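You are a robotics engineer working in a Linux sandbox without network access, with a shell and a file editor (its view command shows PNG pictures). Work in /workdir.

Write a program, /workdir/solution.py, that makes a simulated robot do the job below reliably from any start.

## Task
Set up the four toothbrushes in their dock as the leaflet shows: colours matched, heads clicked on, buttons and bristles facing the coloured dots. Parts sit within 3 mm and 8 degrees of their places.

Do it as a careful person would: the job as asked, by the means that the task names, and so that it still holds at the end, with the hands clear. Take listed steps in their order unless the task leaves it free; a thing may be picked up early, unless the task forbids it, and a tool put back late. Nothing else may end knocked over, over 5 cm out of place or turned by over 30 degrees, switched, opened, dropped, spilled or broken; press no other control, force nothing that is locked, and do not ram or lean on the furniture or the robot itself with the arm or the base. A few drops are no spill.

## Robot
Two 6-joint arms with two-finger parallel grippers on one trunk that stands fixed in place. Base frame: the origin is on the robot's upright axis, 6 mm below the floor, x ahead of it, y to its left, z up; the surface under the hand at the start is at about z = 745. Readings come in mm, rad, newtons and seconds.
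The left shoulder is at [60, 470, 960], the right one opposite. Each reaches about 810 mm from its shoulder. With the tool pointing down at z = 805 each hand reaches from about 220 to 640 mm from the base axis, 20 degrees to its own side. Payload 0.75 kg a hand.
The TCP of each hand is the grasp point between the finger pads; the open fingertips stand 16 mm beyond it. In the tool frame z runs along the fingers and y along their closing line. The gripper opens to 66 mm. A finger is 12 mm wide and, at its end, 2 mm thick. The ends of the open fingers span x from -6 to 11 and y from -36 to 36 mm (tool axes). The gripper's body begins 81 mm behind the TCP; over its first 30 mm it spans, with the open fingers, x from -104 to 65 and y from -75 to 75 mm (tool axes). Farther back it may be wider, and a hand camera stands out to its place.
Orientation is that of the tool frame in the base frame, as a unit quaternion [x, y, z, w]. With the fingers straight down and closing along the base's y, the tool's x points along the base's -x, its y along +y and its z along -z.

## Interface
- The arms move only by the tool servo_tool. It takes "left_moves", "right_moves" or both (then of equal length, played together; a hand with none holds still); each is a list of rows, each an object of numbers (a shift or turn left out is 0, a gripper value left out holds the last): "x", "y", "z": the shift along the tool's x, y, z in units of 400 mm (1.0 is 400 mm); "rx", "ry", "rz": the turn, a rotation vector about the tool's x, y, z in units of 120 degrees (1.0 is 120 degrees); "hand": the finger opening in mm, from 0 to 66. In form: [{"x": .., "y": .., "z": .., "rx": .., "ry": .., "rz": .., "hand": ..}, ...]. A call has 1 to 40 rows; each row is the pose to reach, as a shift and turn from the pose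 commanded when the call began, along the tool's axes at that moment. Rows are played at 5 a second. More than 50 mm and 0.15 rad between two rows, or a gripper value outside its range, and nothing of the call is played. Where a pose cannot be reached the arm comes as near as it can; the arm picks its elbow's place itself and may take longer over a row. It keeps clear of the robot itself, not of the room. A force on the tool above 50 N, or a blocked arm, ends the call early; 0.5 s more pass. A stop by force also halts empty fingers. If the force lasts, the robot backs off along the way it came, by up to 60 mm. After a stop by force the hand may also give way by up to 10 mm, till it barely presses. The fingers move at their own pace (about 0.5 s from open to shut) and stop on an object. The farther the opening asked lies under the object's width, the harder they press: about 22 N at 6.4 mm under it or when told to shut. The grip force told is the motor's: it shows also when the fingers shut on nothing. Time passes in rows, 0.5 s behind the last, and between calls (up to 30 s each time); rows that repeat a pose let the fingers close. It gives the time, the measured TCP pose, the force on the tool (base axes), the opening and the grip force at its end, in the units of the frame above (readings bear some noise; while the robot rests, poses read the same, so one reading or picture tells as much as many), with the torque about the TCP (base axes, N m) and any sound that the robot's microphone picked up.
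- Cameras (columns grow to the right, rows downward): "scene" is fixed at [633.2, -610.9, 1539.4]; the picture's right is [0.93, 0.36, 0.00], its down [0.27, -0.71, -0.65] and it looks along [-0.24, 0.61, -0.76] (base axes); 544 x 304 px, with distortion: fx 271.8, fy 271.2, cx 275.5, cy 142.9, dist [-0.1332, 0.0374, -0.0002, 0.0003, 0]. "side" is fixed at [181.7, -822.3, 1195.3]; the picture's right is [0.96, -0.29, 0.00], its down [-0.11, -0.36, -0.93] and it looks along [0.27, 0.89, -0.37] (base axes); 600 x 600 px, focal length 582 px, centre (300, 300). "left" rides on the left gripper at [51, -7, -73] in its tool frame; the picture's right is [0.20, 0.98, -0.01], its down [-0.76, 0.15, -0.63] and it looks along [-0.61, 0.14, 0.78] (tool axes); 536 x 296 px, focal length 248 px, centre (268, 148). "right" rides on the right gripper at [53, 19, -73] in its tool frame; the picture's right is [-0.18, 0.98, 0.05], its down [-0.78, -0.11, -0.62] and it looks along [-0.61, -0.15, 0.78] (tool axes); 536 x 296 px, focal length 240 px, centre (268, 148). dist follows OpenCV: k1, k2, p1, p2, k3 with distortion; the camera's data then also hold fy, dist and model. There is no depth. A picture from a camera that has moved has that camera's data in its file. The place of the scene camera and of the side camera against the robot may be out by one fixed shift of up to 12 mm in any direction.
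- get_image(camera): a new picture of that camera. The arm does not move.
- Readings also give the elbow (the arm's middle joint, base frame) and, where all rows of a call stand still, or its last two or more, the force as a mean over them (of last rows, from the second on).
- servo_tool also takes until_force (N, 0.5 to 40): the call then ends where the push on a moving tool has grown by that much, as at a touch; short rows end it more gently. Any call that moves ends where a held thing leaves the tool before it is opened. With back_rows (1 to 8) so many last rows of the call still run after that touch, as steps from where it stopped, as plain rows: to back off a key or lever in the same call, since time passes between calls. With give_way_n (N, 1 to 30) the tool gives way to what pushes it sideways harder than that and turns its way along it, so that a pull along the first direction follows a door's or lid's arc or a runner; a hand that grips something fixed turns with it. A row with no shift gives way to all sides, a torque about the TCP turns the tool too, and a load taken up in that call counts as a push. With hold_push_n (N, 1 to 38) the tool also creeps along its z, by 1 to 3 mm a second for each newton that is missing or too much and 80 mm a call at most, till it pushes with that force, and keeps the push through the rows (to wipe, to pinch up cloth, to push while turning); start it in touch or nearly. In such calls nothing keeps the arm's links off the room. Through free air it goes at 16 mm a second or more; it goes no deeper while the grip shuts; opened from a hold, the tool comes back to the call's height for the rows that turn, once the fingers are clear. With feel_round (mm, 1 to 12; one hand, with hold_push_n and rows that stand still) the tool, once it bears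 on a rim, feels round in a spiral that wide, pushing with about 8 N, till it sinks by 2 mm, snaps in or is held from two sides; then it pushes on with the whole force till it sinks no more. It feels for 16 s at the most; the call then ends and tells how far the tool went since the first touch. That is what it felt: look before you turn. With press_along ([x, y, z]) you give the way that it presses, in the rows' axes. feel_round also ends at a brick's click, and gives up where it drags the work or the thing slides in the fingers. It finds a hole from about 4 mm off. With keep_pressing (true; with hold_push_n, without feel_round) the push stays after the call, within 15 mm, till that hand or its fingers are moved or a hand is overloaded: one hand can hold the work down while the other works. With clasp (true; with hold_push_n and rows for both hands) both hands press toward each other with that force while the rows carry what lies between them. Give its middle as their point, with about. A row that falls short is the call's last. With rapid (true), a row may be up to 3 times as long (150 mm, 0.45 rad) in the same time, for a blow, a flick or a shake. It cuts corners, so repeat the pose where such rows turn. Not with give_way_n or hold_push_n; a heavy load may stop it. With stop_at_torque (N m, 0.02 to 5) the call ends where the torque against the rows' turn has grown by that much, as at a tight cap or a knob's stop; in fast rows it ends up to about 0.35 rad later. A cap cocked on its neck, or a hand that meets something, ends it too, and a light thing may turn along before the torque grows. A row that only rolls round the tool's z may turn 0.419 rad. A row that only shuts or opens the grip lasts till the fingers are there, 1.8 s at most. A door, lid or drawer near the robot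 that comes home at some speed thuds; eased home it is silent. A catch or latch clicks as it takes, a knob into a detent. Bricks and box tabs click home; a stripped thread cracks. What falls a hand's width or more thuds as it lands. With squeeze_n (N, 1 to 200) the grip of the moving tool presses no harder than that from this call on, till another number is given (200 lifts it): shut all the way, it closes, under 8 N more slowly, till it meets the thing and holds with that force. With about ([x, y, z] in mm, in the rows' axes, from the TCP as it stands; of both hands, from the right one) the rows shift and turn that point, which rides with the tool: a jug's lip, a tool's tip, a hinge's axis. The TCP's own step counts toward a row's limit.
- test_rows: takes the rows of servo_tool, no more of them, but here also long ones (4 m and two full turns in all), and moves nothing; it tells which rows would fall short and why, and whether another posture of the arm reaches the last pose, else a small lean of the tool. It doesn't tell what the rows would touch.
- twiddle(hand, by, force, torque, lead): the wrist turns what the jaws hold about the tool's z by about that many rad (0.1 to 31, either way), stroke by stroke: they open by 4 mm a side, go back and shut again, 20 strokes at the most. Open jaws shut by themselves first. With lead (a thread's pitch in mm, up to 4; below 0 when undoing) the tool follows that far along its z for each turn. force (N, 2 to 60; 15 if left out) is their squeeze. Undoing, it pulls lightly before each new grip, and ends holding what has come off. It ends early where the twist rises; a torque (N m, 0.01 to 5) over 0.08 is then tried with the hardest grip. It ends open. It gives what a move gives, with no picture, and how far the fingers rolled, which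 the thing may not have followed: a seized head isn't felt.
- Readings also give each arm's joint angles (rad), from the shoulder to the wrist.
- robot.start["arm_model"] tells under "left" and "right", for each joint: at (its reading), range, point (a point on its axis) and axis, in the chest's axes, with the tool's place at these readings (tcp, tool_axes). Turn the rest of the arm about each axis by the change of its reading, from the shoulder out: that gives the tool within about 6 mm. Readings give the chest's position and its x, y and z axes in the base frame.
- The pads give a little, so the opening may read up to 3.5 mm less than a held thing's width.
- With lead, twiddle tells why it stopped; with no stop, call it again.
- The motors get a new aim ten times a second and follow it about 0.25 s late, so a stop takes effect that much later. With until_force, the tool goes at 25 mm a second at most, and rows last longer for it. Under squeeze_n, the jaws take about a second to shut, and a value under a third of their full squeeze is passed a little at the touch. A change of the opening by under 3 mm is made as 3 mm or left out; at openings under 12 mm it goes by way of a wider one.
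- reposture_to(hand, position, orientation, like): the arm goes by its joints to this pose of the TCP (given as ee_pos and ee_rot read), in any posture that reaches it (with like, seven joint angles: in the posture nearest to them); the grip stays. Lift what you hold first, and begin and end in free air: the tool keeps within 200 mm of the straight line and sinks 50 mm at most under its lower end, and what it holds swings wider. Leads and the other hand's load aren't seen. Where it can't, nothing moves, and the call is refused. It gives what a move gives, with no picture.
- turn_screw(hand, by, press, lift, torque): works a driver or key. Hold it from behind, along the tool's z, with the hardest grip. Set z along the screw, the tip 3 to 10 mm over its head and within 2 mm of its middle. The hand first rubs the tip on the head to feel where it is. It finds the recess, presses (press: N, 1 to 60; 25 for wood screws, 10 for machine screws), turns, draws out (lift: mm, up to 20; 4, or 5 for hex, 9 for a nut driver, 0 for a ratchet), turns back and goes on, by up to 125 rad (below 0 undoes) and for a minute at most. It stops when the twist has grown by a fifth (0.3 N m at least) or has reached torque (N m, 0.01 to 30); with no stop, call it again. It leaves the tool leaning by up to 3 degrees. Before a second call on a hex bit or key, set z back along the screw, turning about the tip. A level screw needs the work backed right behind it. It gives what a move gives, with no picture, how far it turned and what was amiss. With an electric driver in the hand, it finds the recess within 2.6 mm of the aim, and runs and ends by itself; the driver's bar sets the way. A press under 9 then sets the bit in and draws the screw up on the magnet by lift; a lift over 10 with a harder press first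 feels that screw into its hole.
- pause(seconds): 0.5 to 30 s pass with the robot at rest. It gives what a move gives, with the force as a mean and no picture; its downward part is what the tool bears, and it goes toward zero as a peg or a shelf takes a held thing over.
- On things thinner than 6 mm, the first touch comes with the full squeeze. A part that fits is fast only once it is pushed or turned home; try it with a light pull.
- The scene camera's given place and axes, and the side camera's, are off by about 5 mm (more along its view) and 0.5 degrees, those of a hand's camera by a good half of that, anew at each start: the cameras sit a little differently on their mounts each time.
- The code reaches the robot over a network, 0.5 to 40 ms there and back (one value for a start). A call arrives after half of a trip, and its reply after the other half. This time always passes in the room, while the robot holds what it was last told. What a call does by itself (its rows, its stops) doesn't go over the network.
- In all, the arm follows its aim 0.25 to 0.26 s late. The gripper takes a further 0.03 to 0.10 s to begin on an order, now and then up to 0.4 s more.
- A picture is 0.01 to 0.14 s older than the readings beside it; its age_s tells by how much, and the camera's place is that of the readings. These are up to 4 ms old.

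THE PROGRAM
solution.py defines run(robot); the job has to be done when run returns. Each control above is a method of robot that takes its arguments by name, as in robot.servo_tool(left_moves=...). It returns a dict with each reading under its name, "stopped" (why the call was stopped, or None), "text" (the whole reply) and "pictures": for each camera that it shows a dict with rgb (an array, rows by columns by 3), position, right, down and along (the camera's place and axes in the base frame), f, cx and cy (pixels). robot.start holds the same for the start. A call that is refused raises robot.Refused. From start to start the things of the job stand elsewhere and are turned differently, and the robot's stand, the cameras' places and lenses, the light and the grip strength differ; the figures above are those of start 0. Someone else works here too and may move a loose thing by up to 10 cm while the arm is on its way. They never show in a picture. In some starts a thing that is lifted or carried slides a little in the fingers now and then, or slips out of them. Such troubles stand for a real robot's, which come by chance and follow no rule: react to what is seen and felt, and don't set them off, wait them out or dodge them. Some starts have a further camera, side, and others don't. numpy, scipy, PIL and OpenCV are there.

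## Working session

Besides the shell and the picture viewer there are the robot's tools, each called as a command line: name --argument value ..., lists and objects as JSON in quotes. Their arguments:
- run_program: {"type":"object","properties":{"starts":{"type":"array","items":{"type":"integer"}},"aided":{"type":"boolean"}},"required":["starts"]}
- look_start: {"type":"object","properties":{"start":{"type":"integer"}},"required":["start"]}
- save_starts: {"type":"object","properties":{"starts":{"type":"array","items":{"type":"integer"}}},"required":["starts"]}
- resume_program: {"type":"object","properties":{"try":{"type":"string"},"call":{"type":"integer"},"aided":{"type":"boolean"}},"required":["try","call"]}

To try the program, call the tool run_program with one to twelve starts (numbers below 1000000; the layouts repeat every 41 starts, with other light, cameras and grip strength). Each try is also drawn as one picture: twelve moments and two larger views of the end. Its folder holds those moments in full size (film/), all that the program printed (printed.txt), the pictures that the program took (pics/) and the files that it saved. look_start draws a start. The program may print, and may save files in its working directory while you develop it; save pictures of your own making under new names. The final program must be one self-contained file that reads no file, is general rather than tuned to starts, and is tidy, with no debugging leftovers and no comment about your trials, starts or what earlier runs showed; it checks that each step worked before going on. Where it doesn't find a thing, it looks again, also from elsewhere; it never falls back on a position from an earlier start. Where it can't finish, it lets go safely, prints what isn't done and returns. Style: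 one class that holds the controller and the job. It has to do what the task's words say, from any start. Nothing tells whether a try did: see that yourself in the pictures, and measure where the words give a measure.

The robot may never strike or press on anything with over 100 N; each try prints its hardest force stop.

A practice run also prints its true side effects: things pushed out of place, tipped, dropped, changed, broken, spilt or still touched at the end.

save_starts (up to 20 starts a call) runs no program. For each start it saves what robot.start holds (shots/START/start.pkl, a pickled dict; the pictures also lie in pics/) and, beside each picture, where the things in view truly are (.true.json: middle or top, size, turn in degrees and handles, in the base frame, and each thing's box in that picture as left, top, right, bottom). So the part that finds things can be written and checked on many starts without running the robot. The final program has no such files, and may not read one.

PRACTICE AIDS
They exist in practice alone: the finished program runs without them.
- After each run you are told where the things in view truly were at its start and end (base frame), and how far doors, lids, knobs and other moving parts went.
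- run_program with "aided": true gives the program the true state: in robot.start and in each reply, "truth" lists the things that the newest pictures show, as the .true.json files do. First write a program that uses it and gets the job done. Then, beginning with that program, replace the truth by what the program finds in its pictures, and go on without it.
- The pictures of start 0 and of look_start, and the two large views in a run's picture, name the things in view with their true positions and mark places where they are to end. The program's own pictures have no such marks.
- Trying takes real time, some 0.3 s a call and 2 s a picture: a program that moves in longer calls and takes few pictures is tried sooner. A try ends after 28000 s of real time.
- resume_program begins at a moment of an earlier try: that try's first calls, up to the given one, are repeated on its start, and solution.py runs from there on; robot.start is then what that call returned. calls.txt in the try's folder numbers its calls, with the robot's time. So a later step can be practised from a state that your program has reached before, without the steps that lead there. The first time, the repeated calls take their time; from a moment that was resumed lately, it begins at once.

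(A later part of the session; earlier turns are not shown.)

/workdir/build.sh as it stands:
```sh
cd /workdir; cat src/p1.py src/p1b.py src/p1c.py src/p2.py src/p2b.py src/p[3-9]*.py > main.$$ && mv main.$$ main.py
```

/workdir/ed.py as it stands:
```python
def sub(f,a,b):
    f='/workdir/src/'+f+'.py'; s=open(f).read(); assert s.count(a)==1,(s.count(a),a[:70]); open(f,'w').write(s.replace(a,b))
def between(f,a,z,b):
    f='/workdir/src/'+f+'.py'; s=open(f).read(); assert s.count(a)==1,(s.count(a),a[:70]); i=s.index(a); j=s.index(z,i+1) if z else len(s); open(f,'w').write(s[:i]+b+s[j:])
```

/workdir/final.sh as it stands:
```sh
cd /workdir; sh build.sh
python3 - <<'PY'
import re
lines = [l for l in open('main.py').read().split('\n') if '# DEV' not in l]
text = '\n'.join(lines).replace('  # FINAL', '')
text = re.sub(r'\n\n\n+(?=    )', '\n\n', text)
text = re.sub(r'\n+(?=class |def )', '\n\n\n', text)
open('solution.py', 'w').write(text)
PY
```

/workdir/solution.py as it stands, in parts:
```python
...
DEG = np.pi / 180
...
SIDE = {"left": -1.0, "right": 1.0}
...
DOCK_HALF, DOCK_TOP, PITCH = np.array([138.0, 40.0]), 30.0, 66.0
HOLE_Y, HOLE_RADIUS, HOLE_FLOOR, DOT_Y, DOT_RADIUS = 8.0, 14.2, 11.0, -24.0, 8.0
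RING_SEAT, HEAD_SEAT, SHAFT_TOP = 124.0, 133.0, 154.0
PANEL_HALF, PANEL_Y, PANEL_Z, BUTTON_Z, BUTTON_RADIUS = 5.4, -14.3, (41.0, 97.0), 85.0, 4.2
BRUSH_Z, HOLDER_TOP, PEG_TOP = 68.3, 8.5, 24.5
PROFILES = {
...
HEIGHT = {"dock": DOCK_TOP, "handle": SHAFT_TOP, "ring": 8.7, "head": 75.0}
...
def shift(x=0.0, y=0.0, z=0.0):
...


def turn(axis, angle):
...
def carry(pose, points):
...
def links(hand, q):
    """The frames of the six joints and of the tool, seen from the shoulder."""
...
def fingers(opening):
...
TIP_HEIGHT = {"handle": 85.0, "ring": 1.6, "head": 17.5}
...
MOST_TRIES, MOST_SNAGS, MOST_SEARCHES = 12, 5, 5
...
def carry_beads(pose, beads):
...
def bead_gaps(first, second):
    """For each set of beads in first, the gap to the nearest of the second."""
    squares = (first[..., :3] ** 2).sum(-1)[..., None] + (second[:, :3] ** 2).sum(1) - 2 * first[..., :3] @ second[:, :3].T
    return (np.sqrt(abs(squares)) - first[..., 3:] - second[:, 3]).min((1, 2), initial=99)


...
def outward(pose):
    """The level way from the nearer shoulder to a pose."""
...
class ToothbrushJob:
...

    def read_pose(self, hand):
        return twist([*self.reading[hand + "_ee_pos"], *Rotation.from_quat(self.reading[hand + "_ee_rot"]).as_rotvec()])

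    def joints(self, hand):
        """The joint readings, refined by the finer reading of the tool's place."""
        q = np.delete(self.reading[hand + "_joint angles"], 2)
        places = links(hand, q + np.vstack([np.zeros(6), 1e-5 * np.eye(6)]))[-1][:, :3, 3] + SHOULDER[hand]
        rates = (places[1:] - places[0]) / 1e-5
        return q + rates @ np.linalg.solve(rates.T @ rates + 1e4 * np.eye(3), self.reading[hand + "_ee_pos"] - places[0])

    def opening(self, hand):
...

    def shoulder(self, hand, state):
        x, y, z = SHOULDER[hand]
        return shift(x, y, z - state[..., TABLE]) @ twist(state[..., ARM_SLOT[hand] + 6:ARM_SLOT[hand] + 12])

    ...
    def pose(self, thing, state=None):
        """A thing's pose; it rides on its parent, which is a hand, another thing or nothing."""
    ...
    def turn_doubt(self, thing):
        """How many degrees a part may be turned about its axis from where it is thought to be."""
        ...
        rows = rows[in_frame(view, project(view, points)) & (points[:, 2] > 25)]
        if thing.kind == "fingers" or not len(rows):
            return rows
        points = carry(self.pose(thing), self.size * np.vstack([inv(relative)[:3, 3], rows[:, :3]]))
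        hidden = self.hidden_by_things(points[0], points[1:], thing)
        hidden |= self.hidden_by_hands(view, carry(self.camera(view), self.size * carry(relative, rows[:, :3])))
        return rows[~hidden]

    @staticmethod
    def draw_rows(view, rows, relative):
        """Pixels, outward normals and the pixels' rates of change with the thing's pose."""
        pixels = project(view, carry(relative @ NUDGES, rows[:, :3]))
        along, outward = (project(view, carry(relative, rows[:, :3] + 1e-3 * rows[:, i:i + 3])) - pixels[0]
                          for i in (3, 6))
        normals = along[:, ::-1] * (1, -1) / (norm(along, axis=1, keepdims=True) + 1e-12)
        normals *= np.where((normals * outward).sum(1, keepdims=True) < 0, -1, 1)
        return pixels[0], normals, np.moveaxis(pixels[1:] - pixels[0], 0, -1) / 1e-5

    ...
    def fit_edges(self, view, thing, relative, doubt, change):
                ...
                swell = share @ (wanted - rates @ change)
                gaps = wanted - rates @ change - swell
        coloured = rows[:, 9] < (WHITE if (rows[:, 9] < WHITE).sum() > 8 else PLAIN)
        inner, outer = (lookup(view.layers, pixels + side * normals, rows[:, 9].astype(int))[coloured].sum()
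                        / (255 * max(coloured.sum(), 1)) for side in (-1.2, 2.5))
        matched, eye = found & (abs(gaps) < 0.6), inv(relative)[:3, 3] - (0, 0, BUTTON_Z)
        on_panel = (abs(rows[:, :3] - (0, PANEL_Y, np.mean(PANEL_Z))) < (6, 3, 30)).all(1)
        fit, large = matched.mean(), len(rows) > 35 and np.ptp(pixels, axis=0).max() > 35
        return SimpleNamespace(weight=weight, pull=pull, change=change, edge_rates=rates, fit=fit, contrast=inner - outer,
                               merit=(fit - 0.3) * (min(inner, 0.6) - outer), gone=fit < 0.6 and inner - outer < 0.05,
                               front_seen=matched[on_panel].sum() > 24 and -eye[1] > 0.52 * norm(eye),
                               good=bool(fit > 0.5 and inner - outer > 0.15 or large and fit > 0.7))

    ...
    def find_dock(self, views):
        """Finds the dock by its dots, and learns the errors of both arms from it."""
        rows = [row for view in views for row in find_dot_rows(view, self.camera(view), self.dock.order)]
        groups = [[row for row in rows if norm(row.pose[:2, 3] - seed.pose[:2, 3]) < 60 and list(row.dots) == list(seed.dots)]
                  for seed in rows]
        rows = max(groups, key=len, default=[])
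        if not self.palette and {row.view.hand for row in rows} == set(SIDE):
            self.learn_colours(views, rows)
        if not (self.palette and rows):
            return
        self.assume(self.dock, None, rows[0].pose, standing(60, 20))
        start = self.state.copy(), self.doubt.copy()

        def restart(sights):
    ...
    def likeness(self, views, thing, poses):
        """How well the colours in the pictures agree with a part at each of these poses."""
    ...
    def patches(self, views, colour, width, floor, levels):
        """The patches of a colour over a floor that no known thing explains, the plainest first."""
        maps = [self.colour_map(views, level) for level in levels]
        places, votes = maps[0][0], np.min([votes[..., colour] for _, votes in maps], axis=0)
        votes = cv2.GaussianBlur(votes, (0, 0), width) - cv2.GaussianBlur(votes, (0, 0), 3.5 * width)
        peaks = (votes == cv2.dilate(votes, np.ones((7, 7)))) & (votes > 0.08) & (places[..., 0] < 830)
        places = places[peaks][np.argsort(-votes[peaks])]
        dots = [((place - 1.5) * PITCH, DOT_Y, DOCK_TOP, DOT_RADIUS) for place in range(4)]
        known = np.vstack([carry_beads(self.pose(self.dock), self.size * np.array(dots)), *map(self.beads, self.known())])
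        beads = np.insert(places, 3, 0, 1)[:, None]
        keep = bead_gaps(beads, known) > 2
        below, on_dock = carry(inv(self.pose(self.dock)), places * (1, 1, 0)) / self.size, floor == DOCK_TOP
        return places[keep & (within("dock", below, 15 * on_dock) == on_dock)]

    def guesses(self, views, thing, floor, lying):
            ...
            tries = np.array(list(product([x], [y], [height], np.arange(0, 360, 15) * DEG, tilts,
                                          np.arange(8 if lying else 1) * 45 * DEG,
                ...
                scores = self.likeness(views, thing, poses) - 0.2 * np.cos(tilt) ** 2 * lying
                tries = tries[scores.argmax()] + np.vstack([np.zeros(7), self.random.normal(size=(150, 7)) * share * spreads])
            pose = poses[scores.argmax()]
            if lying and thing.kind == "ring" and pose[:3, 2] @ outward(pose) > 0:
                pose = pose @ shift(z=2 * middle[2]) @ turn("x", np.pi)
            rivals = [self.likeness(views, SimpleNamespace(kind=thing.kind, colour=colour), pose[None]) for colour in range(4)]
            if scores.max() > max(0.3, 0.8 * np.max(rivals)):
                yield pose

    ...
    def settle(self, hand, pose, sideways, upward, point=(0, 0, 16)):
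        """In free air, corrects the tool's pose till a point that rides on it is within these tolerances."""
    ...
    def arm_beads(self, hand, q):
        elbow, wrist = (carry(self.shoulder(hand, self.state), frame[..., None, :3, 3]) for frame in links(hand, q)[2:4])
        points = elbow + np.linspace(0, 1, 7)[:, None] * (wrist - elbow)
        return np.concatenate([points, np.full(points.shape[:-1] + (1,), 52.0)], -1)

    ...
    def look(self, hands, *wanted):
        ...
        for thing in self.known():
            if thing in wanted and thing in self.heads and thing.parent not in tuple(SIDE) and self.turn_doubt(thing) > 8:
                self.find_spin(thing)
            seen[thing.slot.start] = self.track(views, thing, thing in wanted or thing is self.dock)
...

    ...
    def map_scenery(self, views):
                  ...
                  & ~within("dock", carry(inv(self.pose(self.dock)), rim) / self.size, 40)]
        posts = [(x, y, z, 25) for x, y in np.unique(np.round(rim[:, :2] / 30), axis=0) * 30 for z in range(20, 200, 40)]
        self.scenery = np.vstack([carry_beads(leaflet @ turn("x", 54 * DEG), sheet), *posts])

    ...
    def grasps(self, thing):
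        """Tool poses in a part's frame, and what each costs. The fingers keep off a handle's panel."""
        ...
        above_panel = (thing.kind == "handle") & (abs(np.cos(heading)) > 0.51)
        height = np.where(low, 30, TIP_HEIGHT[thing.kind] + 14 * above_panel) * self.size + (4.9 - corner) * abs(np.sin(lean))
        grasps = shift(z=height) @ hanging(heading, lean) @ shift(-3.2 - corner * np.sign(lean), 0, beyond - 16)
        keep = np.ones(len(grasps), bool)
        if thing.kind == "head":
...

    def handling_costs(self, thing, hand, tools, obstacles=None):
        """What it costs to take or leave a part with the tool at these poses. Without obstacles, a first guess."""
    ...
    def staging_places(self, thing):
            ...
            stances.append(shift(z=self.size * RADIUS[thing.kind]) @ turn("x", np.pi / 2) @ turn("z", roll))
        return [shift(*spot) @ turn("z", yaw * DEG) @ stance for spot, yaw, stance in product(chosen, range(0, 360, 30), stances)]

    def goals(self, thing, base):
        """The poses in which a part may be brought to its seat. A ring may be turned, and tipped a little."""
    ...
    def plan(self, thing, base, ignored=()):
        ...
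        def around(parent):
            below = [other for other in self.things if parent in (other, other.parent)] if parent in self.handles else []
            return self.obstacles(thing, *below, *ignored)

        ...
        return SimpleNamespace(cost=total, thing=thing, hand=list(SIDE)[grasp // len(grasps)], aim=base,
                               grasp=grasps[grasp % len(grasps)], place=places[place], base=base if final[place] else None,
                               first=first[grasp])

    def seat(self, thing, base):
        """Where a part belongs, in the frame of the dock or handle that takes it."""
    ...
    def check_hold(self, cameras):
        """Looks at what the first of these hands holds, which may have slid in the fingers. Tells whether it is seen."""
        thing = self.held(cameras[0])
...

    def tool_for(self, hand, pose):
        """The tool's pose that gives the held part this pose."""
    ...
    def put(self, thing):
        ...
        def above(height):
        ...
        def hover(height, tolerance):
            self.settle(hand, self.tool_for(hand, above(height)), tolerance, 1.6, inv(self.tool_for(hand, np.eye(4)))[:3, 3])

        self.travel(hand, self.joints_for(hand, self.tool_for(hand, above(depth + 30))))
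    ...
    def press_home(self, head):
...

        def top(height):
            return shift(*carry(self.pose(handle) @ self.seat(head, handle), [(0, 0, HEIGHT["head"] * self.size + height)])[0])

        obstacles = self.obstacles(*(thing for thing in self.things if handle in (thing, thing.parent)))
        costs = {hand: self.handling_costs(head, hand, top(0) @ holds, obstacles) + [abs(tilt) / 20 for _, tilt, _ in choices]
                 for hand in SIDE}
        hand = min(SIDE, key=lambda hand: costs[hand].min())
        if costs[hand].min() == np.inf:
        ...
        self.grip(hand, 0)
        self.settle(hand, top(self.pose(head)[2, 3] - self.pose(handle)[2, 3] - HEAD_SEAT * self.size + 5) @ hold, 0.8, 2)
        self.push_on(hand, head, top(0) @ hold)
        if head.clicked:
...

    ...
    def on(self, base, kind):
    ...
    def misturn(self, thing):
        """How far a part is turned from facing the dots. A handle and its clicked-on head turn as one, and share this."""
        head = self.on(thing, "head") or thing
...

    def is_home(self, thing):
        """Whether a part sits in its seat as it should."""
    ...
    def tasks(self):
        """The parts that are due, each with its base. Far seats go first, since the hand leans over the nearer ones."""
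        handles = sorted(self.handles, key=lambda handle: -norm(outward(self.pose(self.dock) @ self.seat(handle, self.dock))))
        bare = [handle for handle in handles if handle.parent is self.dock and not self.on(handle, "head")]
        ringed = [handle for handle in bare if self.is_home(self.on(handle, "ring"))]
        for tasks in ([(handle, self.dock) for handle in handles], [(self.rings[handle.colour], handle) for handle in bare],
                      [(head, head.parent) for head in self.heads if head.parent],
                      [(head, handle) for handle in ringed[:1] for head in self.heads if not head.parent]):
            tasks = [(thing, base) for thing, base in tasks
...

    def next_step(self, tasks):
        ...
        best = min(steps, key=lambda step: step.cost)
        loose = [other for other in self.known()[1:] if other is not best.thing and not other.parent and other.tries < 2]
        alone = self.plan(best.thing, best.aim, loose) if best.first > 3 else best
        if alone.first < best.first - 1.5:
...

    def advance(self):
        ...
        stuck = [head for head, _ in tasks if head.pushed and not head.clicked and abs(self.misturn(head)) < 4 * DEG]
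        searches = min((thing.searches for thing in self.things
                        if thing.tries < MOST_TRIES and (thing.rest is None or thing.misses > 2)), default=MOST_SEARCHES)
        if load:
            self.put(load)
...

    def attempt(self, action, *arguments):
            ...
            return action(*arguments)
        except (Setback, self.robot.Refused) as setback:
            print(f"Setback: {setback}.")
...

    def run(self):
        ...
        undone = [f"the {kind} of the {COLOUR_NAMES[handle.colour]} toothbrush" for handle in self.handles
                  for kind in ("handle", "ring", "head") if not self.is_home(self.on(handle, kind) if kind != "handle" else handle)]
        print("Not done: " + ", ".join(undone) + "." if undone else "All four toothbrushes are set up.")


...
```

```bash
cd /workdir && cp -r src tmp/src_026 && cat > t1.py <<'EOF'
from ed import *
sub('p1', 'BRUSH_Z, HOLDER_TOP, PEG_TOP = 68.3, 8.5, 24.5', 'BRUSH_Z, HOLDER_TOP = 68.3, 8.5')
between('p2', '    def read_pose(self, hand):', '    def joints(self, hand):', '')
sub('p2', '    def shoulder(self, hand, state):', '    @staticmethod\n    def shoulder(hand, state):')
sub('p1c', '''    squares = (first[..., :3] ** 2).sum(-1)[..., None] + (second[:, :3] ** 2).sum(1) - 2 * first[..., :3] @ second[:, :3].T
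''', '''    a, b = first[..., :3], second[:, :3]
    squares = (a ** 2).sum(-1)[..., None] + (b ** 2).sum(1) - 2 * a @ b.T
''')
sub('p2', '''        rates = (places[1:] - places[0]) / 1e-5
        return q + rates @ np.linalg.solve(rates.T @ rates + 1e4 * np.eye(3), self.reading[hand + "_ee_pos"] - places[0])
''', '''        rates, miss = (places[1:] - places[0]) / 1e-5, self.reading[hand + "_ee_pos"] - places[0]
        return q + rates @ np.linalg.solve(rates.T @ rates + 1e4 * np.eye(3), miss)
''')
sub('p2', '''        return SimpleNamespace(weight=weight, pull=pull, change=change, edge_rates=rates, fit=fit, contrast=inner - outer,
                               merit=(fit - 0.3) * (min(inner, 0.6) - outer), gone=fit < 0.6 and inner - outer < 0.05,
''', '''        contrast = inner - outer
        return SimpleNamespace(weight=weight, pull=pull, change=change, edge_rates=rates, fit=fit, contrast=contrast,
                               merit=(fit - 0.3) * (min(inner, 0.6) - outer), gone=fit < 0.6 and contrast < 0.05,
''')
sub('p2', 'good=bool(fit > 0.5 and inner - outer > 0.15 or', 'good=bool(fit > 0.5 and contrast > 0.15 or')
sub('p2', '''        groups = [[row for row in rows if norm(row.pose[:2, 3] - seed.pose[:2, 3]) < 60 and list(row.dots) == list(seed.dots)]
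                  for seed in rows]
''', '''        groups = [[row for row in rows if norm((row.pose - seed.pose)[:2, 3]) < 60 and [*row.dots] == [*seed.dots]]
                  for seed in rows]
''')
sub('p2b', '''        dots = [((place - 1.5) * PITCH, DOT_Y, DOCK_TOP, DOT_RADIUS) for place in range(4)]
        known = np.vstack([carry_beads(self.pose(self.dock), self.size * np.array(dots)), *map(self.beads, self.known())])
''', '''        dots = np.array([((place - 1.5) * PITCH, DOT_Y, DOCK_TOP, DOT_RADIUS) for place in range(4)])
        known = np.vstack([carry_beads(self.pose(self.dock), self.size * dots), *map(self.beads, self.known())])
''')
sub('p2b', '''                tries = tries[scores.argmax()] + np.vstack([np.zeros(7), self.random.normal(size=(150, 7)) * share * spreads])
''', '''                scatter = self.random.normal(size=(150, 7)) * share * spreads
                tries = tries[scores.argmax()] + np.vstack([np.zeros(7), scatter])
''')
sub('p2b', '''            rivals = [self.likeness(views, SimpleNamespace(kind=thing.kind, colour=colour), pose[None]) for colour in range(4)]
''', '''            rivals = [self.likeness(views, SimpleNamespace(kind=thing.kind, colour=colour), pose[None])
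                      for colour in range(4)]
''')
sub('p3', '''        elbow, wrist = (carry(self.shoulder(hand, self.state), frame[..., None, :3, 3]) for frame in links(hand, q)[2:4])
''', '''        shoulder = self.shoulder(hand, self.state)
        elbow, wrist = (carry(shoulder, frame[..., None, :3, 3]) for frame in links(hand, q)[2:4])
''')
sub('p4', '''            if thing in wanted and thing in self.heads and thing.parent not in tuple(SIDE) and self.turn_doubt(thing) > 8:
''', '''            free_head = thing in self.heads and thing.parent not in ("left", "right")
            if free_head and thing in wanted and self.turn_doubt(thing) > 8:
''')
sub('p4', '''        posts = [(x, y, z, 25) for x, y in np.unique(np.round(rim[:, :2] / 30), axis=0) * 30 for z in range(20, 200, 40)]
''', '''        feet = np.unique(np.round(rim[:, :2] / 30), axis=0) * 30
        posts = [(x, y, z, 25) for x, y in feet for z in range(20, 200, 40)]
''')
sub('p4', '''        height = np.where(low, 30, TIP_HEIGHT[thing.kind] + 14 * above_panel) * self.size + (4.9 - corner) * abs(np.sin(lean))
''', '''        height = np.where(low, 30, TIP_HEIGHT[thing.kind] + 14 * above_panel) * self.size
        height += (4.9 - corner) * abs(np.sin(lean))
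''')
sub('p4', '''        return [shift(*spot) @ turn("z", yaw * DEG) @ stance for spot, yaw, stance in product(chosen, range(0, 360, 30), stances)]
''', '''        return [shift(*spot) @ turn("z", yaw * DEG) @ stance
                for spot, yaw, stance in product(chosen, range(0, 360, 30), stances)]
''')
sub('p4', '''            below = [other for other in self.things if parent in (other, other.parent)] if parent in self.handles else []
''', '''            below = [other for other in self.things if parent in self.handles and parent in (other, other.parent)]
''')
sub('p4', '''                               grasp=grasps[grasp % len(grasps)], place=places[place], base=base if final[place] else None,
''', '''                               grasp=grasps[grasp % len(grasps)], place=places[place], first=first[grasp],
''')
sub('p4', '''                               first=first[grasp])
''', '''                               base=base if final[place] else None)
''')
sub('p5', '"""Looks at what the first of these hands holds, which may have slid in the fingers. Tells whether it is seen."""',
 '"""Looks at what the first of these hands holds, which may have slid. Tells whether it is seen."""')
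sub('p5', '''            self.settle(hand, self.tool_for(hand, above(height)), tolerance, 1.6, inv(self.tool_for(hand, np.eye(4)))[:3, 3])
''', '''            foot = inv(self.tool_for(hand, np.eye(4)))[:3, 3]
            self.settle(hand, self.tool_for(hand, above(height)), tolerance, 1.6, foot)
''')
sub('p5', '''            return shift(*carry(self.pose(handle) @ self.seat(head, handle), [(0, 0, HEIGHT["head"] * self.size + height)])[0])
''', '''            seated = self.pose(handle) @ self.seat(head, handle)
            return shift(*carry(seated, [(0, 0, HEIGHT["head"] * self.size + height)])[0])
''')
sub('p5', '''        costs = {hand: self.handling_costs(head, hand, top(0) @ holds, obstacles) + [abs(tilt) / 20 for _, tilt, _ in choices]
                 for hand in SIDE}
''', '''        prices = [abs(tilt) / 20 for _, tilt, _ in choices]
        costs = {hand: self.handling_costs(head, hand, top(0) @ holds, obstacles) + prices for hand in SIDE}
''')
sub('p5', '''        self.settle(hand, top(self.pose(head)[2, 3] - self.pose(handle)[2, 3] - HEAD_SEAT * self.size + 5) @ hold, 0.8, 2)
''', '''        proud = self.pose(head)[2, 3] - self.pose(handle)[2, 3] - HEAD_SEAT * self.size
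        self.settle(hand, top(proud + 5) @ hold, 0.8, 2)
''')
sub('p5', '"""How far a part is turned from facing the dots. A handle and its clicked-on head turn as one, and share this."""',
 '"""How far a part is turned from facing the dots. A handle and its clicked-on head turn as one and share it."""')
sub('p5', '''        handles = sorted(self.handles, key=lambda handle: -norm(outward(self.pose(self.dock) @ self.seat(handle, self.dock))))
''', '''        dock = self.pose(self.dock)
        handles = sorted(self.handles, key=lambda handle: -norm(outward(dock @ self.seat(handle, self.dock))))
''')
sub('p5', '''        for tasks in ([(handle, self.dock) for handle in handles], [(self.rings[handle.colour], handle) for handle in bare],
''', '''        for tasks in ([(handle, self.dock) for handle in handles],
                      [(self.rings[handle.colour], handle) for handle in bare],
''')
sub('p5', '''        loose = [other for other in self.known()[1:] if other is not best.thing and not other.parent and other.tries < 2]
''', '''        loose = [part for part in self.known()[1:] if part is not best.thing and not part.parent and part.tries < 2]
''')
sub('p5', '''        searches = min((thing.searches for thing in self.things
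                        if thing.tries < MOST_TRIES and (thing.rest is None or thing.misses > 2)), default=MOST_SEARCHES)
''', '''        missing = [thing for thing in self.things if thing.rest is None or thing.misses > 2]
        searches = min((thing.searches for thing in missing if thing.tries < MOST_TRIES), default=MOST_SEARCHES)
''')
sub('p5', '''                  for kind in ("handle", "ring", "head") if not self.is_home(self.on(handle, kind) if kind != "handle" else handle)]
''', '''                  for kind in ("handle", "ring", "head")
                  if not self.is_home(handle if kind == "handle" else self.on(handle, kind))]
''')
sub('p5', 'except (Setback, self.robot.Refused) as setback:', 'except (Setback, self.robot.Refused, np.linalg.LinAlgError) as setback:')
EOF
python3 t1.py && sh final.sh && python3 lint.py && grep -n "#" solution.py | cut -c1-150 && python3 -c "import solution" && grep -n "open(\|pickle\|print(" solution.py
```

```text
once ['__init__']
fields never read set()
undefined set()
self attrs undefined set()
20:# The arms.
27:STIFFNESS = np.array([43.0, 230.0, 430.0, 80.0, 85.0, 10.0]) * 1000  # N mm / rad
29:# The filter's state: per arm its joint zeros, base and camera mount; the table; the size; six numbers a thing.
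35:# Colours, as logarithms of red / green and blue / green against white.
41:# The parts at size 1. A profile lists (radius, height, colour of the stretch up to the next point).
150:# Rail, back plate, camera, bracket and wrist, in the tool frame.
364:EDGE_NOISE, EDGE_SWELL = 0.5, 0.15  # pixels: the error of one sample, and one that a whole outline shares
399:# The share of an outline that lies on edges of the picture when a thing's pose is right.
402:# The middle of each part's coloured piece.
406:# Handling: how wide the fingers open for a part, how high they take it and how deep it goes into its seat.
410:SPIN = {"handle": 4.0, "ring": 0.0, "head": 12.0}  # degrees that a carried part may turn in the fingers
416:# The flats of the shut fingers: the tool's lean and roll (degrees) that make each face down, and a point on it.
419:# The joints trail their command by weight and by friction (rad): a fixed share, and one per 400 mm of reach.
425:# Tool poses of the right hand (x, y, z, heading and lean); the left hand mirrors them.
432:# For keeping clear of them, things are made of beads: rows of (x, y, z, radius).
512:        self.album = []  # the latest pictures, taken since a part was last touched
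524:    # ---- What is known: poses as functions of the filter's state (or of a batch of states) ----
606:    # ---- Following things in pictures ----
756:    # ---- Finding things ----
999:    # ---- Moving the arms ----
1110:    # ---- Keeping clear ----
1206:    # ---- Looking ----
1405:    # ---- Planning how to get a part to its seat ----
1520:    # ---- Handling the parts ----
1791:    # ---- The job ----
1880:            print(f"Setback: {setback}.")
1898:        print("Not done: " + ", ".join(undone) + "." if undone else "All four toothbrushes are set up.")
```

run_program --starts '[3877,6513,7934,2744,8068,2879,4840,3972,1039,4632,5191,2568]' --aided false

```text
start 3877: the program ran to its end; ended at 1479 s after 696 calls; force stops 0; side effects: none; picture: runs/027_start3877/film.png
truly, at the start (base frame, mm): toothbrush dock middle [459.0, 0.0, 753.0], turned 105.0 degrees; pink toothbrush handle middle [632.0, 134.0, 818.0], turned -47.0 degrees; pink marker ring middle [363.0, -162.0, 741.0], turned 77.0 degrees; blue toothbrush handle middle [316.0, 121.0, 818.0], turned -161.0 degrees; blue marker ring middle [411.0, -442.0, 741.0], turned 100.0 degrees; green toothbrush handle middle [497.0, 304.0, 818.0], turned -53.0 degrees; green marker ring middle [601.0, -331.0, 741.0], turned 130.0 degrees; purple toothbrush handle middle [579.0, 233.0, 818.0], turned -112.0 degrees; purple marker ring middle [419.0, -273.0, 741.0], turned -164.0 degrees; brush head middle [555.0, -224.0, 784.0], turned -106.0 degrees; brush head middle [513.0, -258.0, 784.0], turned -117.0 degrees; brush head middle [501.0, -300.0, 784.0], turned -102.0 degrees; brush head middle [483.0, -343.0, 784.0], turned -102.0 degrees; brush head holder middle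 [530.0, -275.0, 748.0], turned -110.0 degrees; leaflet middle [802.0, -304.0, 866.0], turned -100.0 degrees
truly, at the end (base frame, mm): toothbrush dock middle [459.0, 0.0, 753.0], turned 105.0 degrees; pink toothbrush handle middle [477.0, -104.0, 830.0], turned 105.0 degrees; pink marker ring middle [477.0, -104.0, 885.0], turned -42.0 degrees; blue toothbrush handle middle [460.0, -35.0, 830.0], turned 104.0 degrees; blue marker ring middle [460.0, -35.0, 885.0], turned 65.0 degrees; green toothbrush handle middle [441.0, 31.0, 830.0], turned 104.0 degrees; green marker ring middle [442.0, 31.0, 885.0], turned 82.0 degrees; purple toothbrush handle middle [424.0, 98.0, 830.0], turned 104.0 degrees; purple marker ring middle [424.0, 99.0, 885.0], turned -56.0 degrees; brush head middle [444.0, 31.0, 929.0], turned 103.0 degrees; brush head middle [426.0, 99.0, 929.0], turned 105.0 degrees; brush head middle [479.0, -103.0, 929.0], turned 104.0 degrees; brush head middle [462.0, -34.0, 929.0], turned 105.0 degrees
All four toothbrushes are set up.

start 6513: the program ran to its end; ended at 2280 s after 1087 calls; force stops 0; side effects: none; picture: runs/027_start6513/film.png
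truly, at the start (base frame, mm): toothbrush dock middle [503.0, 77.0, 751.0], turned 34.0 degrees; pink toothbrush handle middle [475.0, 252.0, 817.0], turned -52.0 degrees; pink marker ring middle [363.0, -60.0, 740.0], turned 143.0 degrees; blue toothbrush handle middle [580.0, 249.0, 817.0], turned -163.0 degrees; blue marker ring middle [571.0, -31.0, 740.0], turned 43.0 degrees; green toothbrush handle middle [545.0, 512.0, 817.0], turned -67.0 degrees; green marker ring middle [316.0, -105.0, 740.0], turned -15.0 degrees; purple toothbrush handle middle [308.0, 296.0, 817.0], turned -117.0 degrees; purple marker ring middle [603.0, -90.0, 740.0], turned 75.0 degrees; brush head middle [462.0, -84.0, 783.0], turned -104.0 degrees; brush head middle [454.0, -122.0, 783.0], turned -80.0 degrees; brush head middle [458.0, -177.0, 783.0], turned -84.0 degrees; brush head middle [478.0, -244.0, 783.0], turned -71.0 degrees; brush head holder middle [473.0, -167.0, 747.0], turned -93.0 degrees
truly, at the end (base frame, mm): toothbrush dock middle [502.0, 78.0, 751.0], turned 34.0 degrees; pink toothbrush handle middle [410.0, 25.0, 828.0], turned 55.0 degrees; pink marker ring middle [410.0, 25.0, 884.0], turned 164.0 degrees; blue toothbrush handle middle [468.0, 66.0, 828.0], turned 35.0 degrees; blue marker ring middle [467.0, 66.0, 884.0], turned -1.0 degrees; green toothbrush handle middle [527.0, 105.0, 828.0], turned 35.0 degrees; green marker ring middle [526.0, 105.0, 884.0], turned 59.0 degrees; purple toothbrush handle middle [585.0, 144.0, 828.0], turned 33.0 degrees; purple marker ring middle [585.0, 144.0, 884.0], turned -64.0 degrees; brush head middle [411.0, 23.0, 928.0], turned 34.0 degrees; brush head middle [469.0, 64.0, 928.0], turned 34.0 degrees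; brush head middle [528.0, 103.0, 928.0], turned 35.0 degrees; brush head middle [586.0, 142.0, 928.0], turned 35.0 degrees
Setback: the hands can't get the pink handle to its seat.
Setback: the hands can't get the pink handle to its seat.
Setback: the hands can't get the pink handle to its seat.
Not done: the handle of the pink toothbrush, the head of the pink toothbrush.

start 7934: the program ran to its end; ended at 1622 s after 764 calls; force stops 0; side effects: none; picture: runs/027_start7934/film.png
truly, at the start (base frame, mm): toothbrush dock middle [487.0, 63.0, 754.0], turned -161.0 degrees; pink toothbrush handle middle [510.0, 235.0, 815.0], turned -89.0 degrees; pink marker ring middle [436.0, -109.0, 743.0], turned -53.0 degrees; blue toothbrush handle middle [711.0, 287.0, 815.0], turned -132.0 degrees; blue marker ring middle [473.0, 222.0, 743.0], turned -141.0 degrees; green toothbrush handle middle [683.0, 361.0, 815.0], turned -80.0 degrees; green marker ring middle [347.0, -120.0, 743.0], turned -50.0 degrees; purple toothbrush handle middle [511.0, 279.0, 815.0], turned -50.0 degrees; purple marker ring middle [444.0, -248.0, 743.0], turned 22.0 degrees; brush head middle [611.0, -146.0, 784.0], turned -93.0 degrees; brush head middle [643.0, -167.0, 784.0], turned -79.0 degrees; brush head middle [613.0, -249.0, 784.0], turned -107.0 degrees; brush head middle [626.0, -305.0, 784.0], turned -101.0 degrees; brush head holder middle [630.0, -206.0, 752.0], turned -88.0 degrees
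truly, at the end (base frame, mm): toothbrush dock middle [486.0, 64.0, 754.0], turned -161.0 degrees; pink toothbrush handle middle [582.0, 88.0, 826.0], turned -161.0 degrees; blue toothbrush handle middle [520.0, 67.0, 826.0], turned -160.0 degrees; blue marker ring middle [521.0, 67.0, 878.0], turned 110.0 degrees; green toothbrush handle middle [458.0, 46.0, 826.0], turned -161.0 degrees; green marker ring middle [458.0, 47.0, 878.0], turned -83.0 degrees; purple toothbrush handle middle [397.0, 23.0, 826.0], turned -161.0 degrees; purple marker ring middle [397.0, 24.0, 878.0], turned -9.0 degrees; brush head middle [581.0, 90.0, 919.0], turned -161.0 degrees; brush head middle [396.0, 26.0, 919.0], turned -162.0 degrees; brush head middle [458.0, 48.0, 919.0], turned -160.0 degrees; brush head middle [520.0, 69.0, 919.0], turned -161.0 degrees
Setback: the left arm was stopped (stopped in row 8 (left hand): the held thing left the tool; the commanded pose is now the measured one).
All four toothbrushes are set up.

start 2744: the program ran to its end; ended at 1998 s after 837 calls; force stops 0; side effects: none; picture: runs/027_start2744/film.png
truly, at the start (base frame, mm): toothbrush dock middle [371.0, 145.0, 753.0], turned 87.0 degrees; pink toothbrush handle middle [454.0, 224.0, 813.0], turned -103.0 degrees; pink marker ring middle [492.0, -104.0, 742.0], turned -148.0 degrees; blue toothbrush handle middle [491.0, 187.0, 813.0], turned -98.0 degrees; blue marker ring middle [393.0, -238.0, 742.0], turned -81.0 degrees; green toothbrush handle middle [584.0, 347.0, 813.0], turned -37.0 degrees; green marker ring middle [378.0, -135.0, 742.0], turned -111.0 degrees; purple toothbrush handle middle [282.0, 257.0, 813.0], turned -102.0 degrees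; purple marker ring middle [437.0, -105.0, 742.0], turned 149.0 degrees; brush head middle [571.0, -164.0, 782.0], turned -104.0 degrees; brush head middle [533.0, -197.0, 782.0], turned -130.0 degrees; brush head middle [513.0, -266.0, 782.0], turned -111.0 degrees; brush head middle [482.0, -301.0, 782.0], turned -121.0 degrees; brush head holder middle [530.0, -231.0, 750.0], turned -116.0 degrees
truly, at the end (base frame, mm): toothbrush dock middle [371.0, 145.0, 753.0], turned 87.0 degrees; pink toothbrush handle middle [357.0, 50.0, 823.0], turned 86.0 degrees; pink marker ring middle [357.0, 50.0, 874.0], turned 170.0 degrees; blue toothbrush handle middle [362.0, 113.0, 823.0], turned 86.0 degrees; blue marker ring middle [361.0, 113.0, 874.0], turned 59.0 degrees; green toothbrush handle middle [729.0, 399.0, 750.0], turned -5.0 degrees; green marker ring middle [378.0, -135.0, 742.0], turned -111.0 degrees; purple toothbrush handle middle [369.0, 240.0, 823.0], turned 86.0 degrees; purple marker ring middle [368.0, 241.0, 874.0], turned -135.0 degrees; brush head middle [571.0, -164.0, 782.0], turned -104.0 degrees; brush head middle [371.0, 240.0, 914.0], turned 87.0 degrees; brush head middle [359.0, 50.0, 914.0], turned 88.0 degrees; brush head middle [364.0, 113.0, 914.0], turned 88.0 degrees
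Setback: the green handle isn't where it was.
Not done: the handle of the green toothbrush, the ring of the green toothbrush, the head of the green toothbrush.

start 8068: the program ran to its end; ended at 1541 s after 677 calls; force stops 0; side effects: none; picture: runs/027_start8068/film.png
truly, at the start (base frame, mm): toothbrush dock middle [346.0, -51.0, 748.0], turned 79.0 degrees; pink toothbrush handle middle [319.0, 207.0, 812.0], turned -110.0 degrees; pink marker ring middle [523.0, -269.0, 737.0], turned -93.0 degrees; blue toothbrush handle middle [529.0, 169.0, 812.0], turned -154.0 degrees; blue marker ring middle [385.0, -471.0, 737.0], turned -97.0 degrees; green toothbrush handle middle [422.0, 214.0, 812.0], turned -99.0 degrees; green marker ring middle [541.0, -196.0, 737.0], turned -11.0 degrees; purple toothbrush handle middle [585.0, 337.0, 812.0], turned -59.0 degrees; purple marker ring middle [621.0, 91.0, 737.0], turned -166.0 degrees; brush head middle [457.0, -225.0, 780.0], turned -124.0 degrees; brush head middle [475.0, -258.0, 780.0], turned -121.0 degrees; brush head middle [457.0, -305.0, 780.0], turned -116.0 degrees; brush head middle [420.0, -328.0, 780.0], turned -99.0 degrees; brush head holder middle [451.0, -290.0, 746.0], turned -108.0 degrees
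truly, at the end (base frame, mm): toothbrush dock middle [346.0, -51.0, 748.0], turned 79.0 degrees; pink toothbrush handle middle [319.0, -149.0, 823.0], turned 78.0 degrees; pink marker ring middle [319.0, -150.0, 877.0], turned -80.0 degrees; blue toothbrush handle middle [332.0, -83.0, 823.0], turned 80.0 degrees; blue marker ring middle [332.0, -83.0, 877.0], turned -173.0 degrees; green toothbrush handle middle [345.0, -16.0, 823.0], turned 80.0 degrees; green marker ring middle [346.0, -16.0, 877.0], turned 66.0 degrees; purple toothbrush handle middle [358.0, 50.0, 823.0], turned 80.0 degrees; purple marker ring middle [357.0, 50.0, 877.0], turned 77.0 degrees; brush head middle [321.0, -150.0, 920.0], turned 80.0 degrees; brush head middle [334.0, -83.0, 920.0], turned 79.0 degrees; brush head middle [360.0, 50.0, 920.0], turned 81.0 degrees; brush head middle [347.0, -17.0, 920.0], turned 78.0 degrees; brush head holder middle [451.0, -290.0, 746.0], turned -108.0 degrees
All four toothbrushes are set up.

start 2879: the program ran to its end; ended at 2017 s after 873 calls; force stops 0; side effects: none; picture: runs/027_start2879/film.png
truly, at the start (base frame, mm): toothbrush dock middle [532.0, -37.0, 752.0], turned 13.0 degrees; pink toothbrush handle middle [398.0, 148.0, 817.0], turned -24.0 degrees; pink marker ring middle [315.0, -201.0, 741.0], turned 115.0 degrees; blue toothbrush handle middle [468.0, 319.0, 817.0], turned -125.0 degrees; blue marker ring middle [432.0, -291.0, 741.0], turned -113.0 degrees; green toothbrush handle middle [324.0, 120.0, 817.0], turned -86.0 degrees; green marker ring middle [477.0, -403.0, 741.0], turned -82.0 degrees; purple toothbrush handle middle [601.0, 319.0, 817.0], turned -123.0 degrees;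 purple marker ring middle [386.0, -271.0, 741.0], turned -154.0 degrees; brush head middle [574.0, -194.0, 783.0], turned -108.0 degrees; brush head middle [552.0, -252.0, 783.0], turned -87.0 degrees; brush head middle [572.0, -286.0, 783.0], turned -97.0 degrees; brush head middle [546.0, -342.0, 783.0], turned -111.0 degrees; brush head holder middle [564.0, -256.0, 749.0], turned -97.0 degrees
truly, at the end (base frame, mm): toothbrush dock middle [532.0, -37.0, 752.0], turned 13.0 degrees; pink toothbrush handle middle [431.0, -51.0, 828.0], turned 15.0 degrees; pink marker ring middle [431.0, -51.0, 882.0], turned -107.0 degrees; blue toothbrush handle middle [496.0, -36.0, 828.0], turned 14.0 degrees; blue marker ring middle [497.0, -37.0, 882.0], turned -127.0 degrees; green toothbrush handle middle [564.0, -21.0, 828.0], turned 12.0 degrees; green marker ring middle [564.0, -21.0, 882.0], turned -158.0 degrees; purple toothbrush handle middle [631.0, -6.0, 828.0], turned 14.0 degrees; purple marker ring middle [583.0, 30.0, 746.0], turned 73.0 degrees; brush head middle [574.0, -194.0, 783.0], turned -108.0 degrees; brush head middle [565.0, -23.0, 925.0], turned 13.0 degrees; brush head middle [497.0, -39.0, 925.0], turned 13.0 degrees; brush head middle [431.0, -53.0, 925.0], turned 14.0 degrees
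Setback: the purple ring isn't where it was.
Setback: the hands can't get the purple ring to its seat.
Setback: the hands can't get the purple ring to its seat.
Setback: the hands can't get the purple ring to its seat.
Not done: the ring of the purple toothbrush, the head of the purple toothbrush.

start 4840: the program ran to its end; ended at 1499 s after 686 calls; force stops 0; side effects: none; picture: runs/027_start4840/film.png
truly, at the start (base frame, mm): toothbrush dock middle [377.0, 134.0, 756.0], turned -105.0 degrees; pink toothbrush handle middle [498.0, 287.0, 816.0], turned -56.0 degrees; pink marker ring middle [284.0, -44.0, 746.0], turned -43.0 degrees; blue toothbrush handle middle [378.0, 456.0, 816.0], turned -121.0 degrees; blue marker ring middle [367.0, -368.0, 746.0], turned 156.0 degrees; green toothbrush handle middle [297.0, 553.0, 816.0], turned -81.0 degrees; green marker ring middle [404.0, -256.0, 746.0], turned 46.0 degrees; purple toothbrush handle middle [232.0, 331.0, 816.0], turned -80.0 degrees; purple marker ring middle [533.0, -214.0, 746.0], turned 81.0 degrees; brush head middle [418.0, -63.0, 785.0], turned -25.0 degrees; brush head middle [444.0, -88.0, 785.0], turned -27.0 degrees; brush head middle [441.0, -132.0, 785.0], turned -70.0 degrees; brush head middle [498.0, -163.0, 785.0], turned -47.0 degrees; brush head holder middle [447.0, -111.0, 754.0], turned -57.0 degrees; leaflet middle [706.0, 16.0, 873.0], turned -92.0 degrees
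truly, at the end (base frame, mm): toothbrush dock middle [377.0, 134.0, 756.0], turned -105.0 degrees; pink toothbrush handle middle [409.0, 223.0, 826.0], turned -105.0 degrees; pink marker ring middle [409.0, 224.0, 876.0], turned -162.0 degrees; blue toothbrush handle middle [392.0, 162.0, 826.0], turned -103.0 degrees; blue marker ring middle [392.0, 161.0, 876.0], turned 97.0 degrees; green toothbrush handle middle [376.0, 101.0, 826.0], turned -102.0 degrees; green marker ring middle [376.0, 102.0, 876.0], turned 32.0 degrees; purple toothbrush handle middle [360.0, 40.0, 826.0], turned -106.0 degrees; purple marker ring middle [360.0, 41.0, 876.0], turned 51.0 degrees; brush head middle [374.0, 102.0, 916.0], turned -104.0 degrees; brush head middle [390.0, 162.0, 916.0], turned -106.0 degrees; brush head middle [358.0, 41.0, 916.0], turned -104.0 degrees; brush head middle [407.0, 224.0, 916.0], turned -104.0 degrees
All four toothbrushes are set up.

start 3972: the program ran to its end; ended at 1464 s after 713 calls; force stops 0; side effects: none; picture: runs/027_start3972/film.png
truly, at the start (base frame, mm): toothbrush dock middle [562.0, 2.0, 755.0], turned -64.0 degrees; pink toothbrush handle middle [352.0, 138.0, 816.0], turned -97.0 degrees; pink marker ring middle [347.0, -83.0, 744.0], turned -103.0 degrees; blue toothbrush handle middle [625.0, 183.0, 816.0], turned -148.0 degrees; blue marker ring middle [353.0, -449.0, 744.0], turned -86.0 degrees; green toothbrush handle middle [582.0, 234.0, 816.0], turned -87.0 degrees; green marker ring middle [577.0, -331.0, 744.0], turned -53.0 degrees; purple toothbrush handle middle [497.0, 211.0, 816.0], turned -77.0 degrees; purple marker ring middle [364.0, -249.0, 744.0], turned 177.0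 degrees; brush head middle [504.0, -235.0, 785.0], turned -77.0 degrees; brush head middle [466.0, -273.0, 785.0], turned -115.0 degrees; brush head middle [474.0, -331.0, 785.0], turned -106.0 degrees; brush head middle [439.0, -398.0, 785.0], turned -106.0 degrees; brush head holder middle [476.0, -324.0, 752.0], turned -103.0 degrees
truly, at the end (base frame, mm): toothbrush dock middle [562.0, 2.0, 755.0], turned -64.0 degrees; pink toothbrush handle middle [525.0, 94.0, 827.0], turned -64.0 degrees; pink marker ring middle [526.0, 94.0, 879.0], turned -117.0 degrees; blue toothbrush handle middle [554.0, 35.0, 827.0], turned -65.0 degrees; blue marker ring middle [555.0, 35.0, 879.0], turned -127.0 degrees; green toothbrush handle middle [584.0, -24.0, 827.0], turned -67.0 degrees; green marker ring middle [585.0, -24.0, 879.0], turned -109.0 degrees; purple toothbrush handle middle [612.0, -82.0, 827.0], turned -63.0 degrees; purple marker ring middle [613.0, -81.0, 879.0], turned 117.0 degrees; brush head middle [610.0, -83.0, 920.0], turned -63.0 degrees; brush head middle [582.0, -25.0, 920.0], turned -66.0 degrees; brush head middle [552.0, 34.0, 920.0], turned -65.0 degrees; brush head middle [524.0, 93.0, 920.0], turned -64.0 degrees; brush head holder middle [476.0, -324.0, 752.0], turned -103.0 degrees
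Setback: the pink ring isn't where it was.
All four toothbrushes are set up.

start 1039: the program ran to its end; ended at 1691 s after 756 calls; force stops 0; side effects: none; picture: runs/027_start1039/film.png
truly, at the start (base frame, mm): toothbrush dock middle [406.0, 95.0, 754.0], turned 102.0 degrees; pink toothbrush handle middle [581.0, 305.0, 813.0], turned -70.0 degrees; pink marker ring middle [591.0, -40.0, 743.0], turned -14.0 degrees; blue toothbrush handle middle [264.0, 364.0, 813.0], turned -70.0 degrees; blue marker ring middle [328.0, 19.0, 743.0], turned 111.0 degrees; green toothbrush handle middle [321.0, 317.0, 813.0], turned -78.0 degrees; green marker ring middle [317.0, -87.0, 743.0], turned -12.0 degrees; purple toothbrush handle middle [431.0, 445.0, 813.0], turned -118.0 degrees; purple marker ring middle [552.0, -75.0, 743.0], turned 173.0 degrees; brush head middle [467.0, -132.0, 784.0], turned -76.0 degrees; brush head middle [438.0, -171.0, 784.0], turned -88.0 degrees; brush head middle [432.0, -220.0, 784.0], turned -100.0 degrees; brush head middle [472.0, -259.0, 784.0], turned -73.0 degrees; brush head holder middle [458.0, -193.0, 752.0], turned -92.0 degrees
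truly, at the end (base frame, mm): toothbrush dock middle [406.0, 95.0, 754.0], turned 102.0 degrees; pink toothbrush handle middle [419.0, 2.0, 823.0], turned 102.0 degrees; pink marker ring middle [419.0, 2.0, 874.0], turned -49.0 degrees; blue toothbrush handle middle [405.0, 63.0, 823.0], turned 102.0 degrees; blue marker ring middle [406.0, 62.0, 874.0], turned -108.0 degrees; green toothbrush handle middle [393.0, 125.0, 823.0], turned 101.0 degrees; green marker ring middle [392.0, 125.0, 874.0], turned 111.0 degrees; purple toothbrush handle middle [379.0, 186.0, 823.0], turned 102.0 degrees; purple marker ring middle [379.0, 186.0, 874.0], turned -128.0 degrees; brush head middle [395.0, 125.0, 913.0], turned 102.0 degrees; brush head middle [381.0, 186.0, 913.0], turned 103.0 degrees; brush head middle [407.0, 63.0, 913.0], turned 102.0 degrees; brush head middle [421.0, 2.0, 913.0], turned 103.0 degrees
All four toothbrushes are set up.

start 4632: the program ran to its end; ended at 1550 s after 718 calls; force stops 0; side effects: none; picture: runs/027_start4632/film.png
truly, at the start (base frame, mm): toothbrush dock middle [391.0, -175.0, 747.0], turned 69.0 degrees; pink toothbrush handle middle [468.0, 147.0, 810.0], turned -101.0 degrees; pink marker ring middle [348.0, -414.0, 737.0], turned 99.0 degrees; blue toothbrush handle middle [418.0, 286.0, 810.0], turned -140.0 degrees; blue marker ring middle [381.0, -430.0, 737.0], turned 29.0 degrees; green toothbrush handle middle [441.0, 58.0, 810.0], turned -81.0 degrees; green marker ring middle [370.0, -519.0, 737.0], turned -17.0 degrees; purple toothbrush handle middle [623.0, 295.0, 810.0], turned -106.0 degrees; purple marker ring middle [562.0, -189.0, 737.0], turned 147.0 degrees;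 brush head middle [530.0, -244.0, 778.0], turned -125.0 degrees; brush head middle [527.0, -301.0, 778.0], turned -118.0 degrees; brush head middle [489.0, -349.0, 778.0], turned -90.0 degrees; brush head middle [484.0, -394.0, 778.0], turned -90.0 degrees; brush head holder middle [507.0, -331.0, 745.0], turned -106.0 degrees
truly, at the end (base frame, mm): toothbrush dock middle [391.0, -175.0, 747.0], turned 69.0 degrees; pink toothbrush handle middle [347.0, -265.0, 821.0], turned 69.0 degrees; pink marker ring middle [347.0, -265.0, 873.0], turned 115.0 degrees; blue toothbrush handle middle [371.0, -202.0, 821.0], turned 67.0 degrees; blue marker ring middle [372.0, -202.0, 873.0], turned -15.0 degrees; green toothbrush handle middle [395.0, -141.0, 821.0], turned 67.0 degrees; green marker ring middle [396.0, -141.0, 873.0], turned -10.0 degrees; purple toothbrush handle middle [421.0, -80.0, 821.0], turned 68.0 degrees; purple marker ring middle [421.0, -79.0, 873.0], turned 141.0 degrees; brush head middle [397.0, -142.0, 915.0], turned 69.0 degrees; brush head middle [423.0, -80.0, 915.0], turned 68.0 degrees; brush head middle [373.0, -203.0, 915.0], turned 69.0 degrees; brush head middle [349.0, -266.0, 915.0], turned 69.0 degrees; brush head holder middle [507.0, -331.0, 745.0], turned -106.0 degrees
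All four toothbrushes are set up.

start 5191: the program ran to its end; ended at 1380 s after 652 calls; force stops 0; side effects: none; picture: runs/027_start5191/film.png
truly, at the start (base frame, mm): toothbrush dock middle [500.0, 69.0, 757.0], turned 160.0 degrees; pink toothbrush handle middle [324.0, 312.0, 817.0], turned -97.0 degrees; pink marker ring middle [276.0, 26.0, 747.0], turned -179.0 degrees; blue toothbrush handle middle [546.0, 305.0, 817.0], turned -97.0 degrees; blue marker ring middle [329.0, -333.0, 747.0], turned 139.0 degrees; green toothbrush handle middle [293.0, 196.0, 817.0], turned -95.0 degrees; purple toothbrush handle middle [460.0, 230.0, 817.0], turned -137.0 degrees; purple marker ring middle [511.0, -265.0, 747.0], turned -53.0 degrees; brush head middle [435.0, -246.0, 786.0], turned -125.0 degrees; brush head middle [412.0, -295.0, 786.0], turned -124.0 degrees; brush head middle [424.0, -337.0, 786.0], turned -105.0 degrees; brush head middle [404.0, -372.0, 786.0], turned -96.0 degrees; brush head holder middle [420.0, -308.0, 754.0], turned -108.0 degrees; leaflet middle [773.0, -199.0, 885.0], turned -99.0 degrees
truly, at the end (base frame, mm): toothbrush dock middle [499.0, 69.0, 757.0], turned 160.0 degrees; pink toothbrush handle middle [588.0, 29.0, 828.0], turned 162.0 degrees; pink marker ring middle [588.0, 29.0, 879.0], turned -117.0 degrees; blue toothbrush handle middle [528.0, 50.0, 828.0], turned 162.0 degrees; blue marker ring middle [527.0, 50.0, 879.0], turned -107.0 degrees; green toothbrush handle middle [467.0, 72.0, 828.0], turned 158.0 degrees; green marker ring middle [467.0, 72.0, 879.0], turned 76.0 degrees; purple toothbrush handle middle [407.0, 95.0, 828.0], turned 159.0 degrees; purple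 marker ring middle [407.0, 94.0, 879.0], turned -105.0 degrees; brush head middle [408.0, 97.0, 919.0], turned 159.0 degrees; brush head middle [468.0, 74.0, 919.0], turned 159.0 degrees; brush head middle [528.0, 52.0, 919.0], turned 159.0 degrees; brush head middle [588.0, 30.0, 919.0], turned 158.0 degrees; brush head holder middle [420.0, -308.0, 754.0], turned -108.0 degrees
All four toothbrushes are set up.

start 2568: the program ran to its end; ended at 1736 s after 797 calls; force stops 0; side effects: none; picture: runs/027_start2568/film.png
truly, at the start (base frame, mm): toothbrush dock middle [412.0, 194.0, 758.0], turned -173.0 degrees; pink toothbrush handle middle [302.0, 397.0, 824.0], turned -30.0 degrees; pink marker ring middle [249.0, -303.0, 746.0], turned 123.0 degrees; blue toothbrush handle middle [447.0, 444.0, 824.0], turned -147.0 degrees; blue marker ring middle [535.0, -281.0, 746.0], turned -158.0 degrees; green toothbrush handle middle [353.0, 294.0, 824.0], turned -82.0 degrees; green marker ring middle [316.0, 19.0, 746.0], turned -127.0 degrees; purple toothbrush handle middle [370.0, 360.0, 824.0], turned -98.0 degrees; purple marker ring middle [492.0, -262.0, 746.0], turned 134.0 degrees; brush head middle [416.0, -39.0, 790.0], turned -51.0 degrees; brush head middle [431.0, -68.0, 790.0], turned -47.0 degrees; brush head middle [468.0, -84.0, 790.0], turned -48.0 degrees; brush head middle [478.0, -140.0, 790.0], turned -40.0 degrees; brush head holder middle [456.0, -86.0, 754.0], turned -56.0 degrees; leaflet middle [752.0, -103.0, 880.0], turned -91.0 degrees
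truly, at the end (base frame, mm): toothbrush dock middle [412.0, 194.0, 758.0], turned -173.0 degrees; pink toothbrush handle middle [518.0, 199.0, 836.0], turned -174.0 degrees; pink marker ring middle [518.0, 199.0, 892.0], turned 3.0 degrees; blue toothbrush handle middle [449.0, 190.0, 836.0], turned -173.0 degrees; blue marker ring middle [449.0, 191.0, 892.0], turned 16.0 degrees; green toothbrush handle middle [378.0, 181.0, 836.0], turned -173.0 degrees; green marker ring middle [379.0, 181.0, 892.0], turned 150.0 degrees; purple toothbrush handle middle [308.0, 172.0, 836.0], turned -173.0 degrees; purple marker ring middle [308.0, 171.0, 892.0], turned -138.0 degrees; brush head middle [448.0, 193.0, 936.0], turned -173.0 degrees; brush head middle [378.0, 184.0, 936.0], turned -172.0 degrees; brush head middle [308.0, 174.0, 936.0], turned -172.0 degrees; brush head middle [518.0, 201.0, 936.0], turned -173.0 degrees
All four toothbrushes are set up.
```

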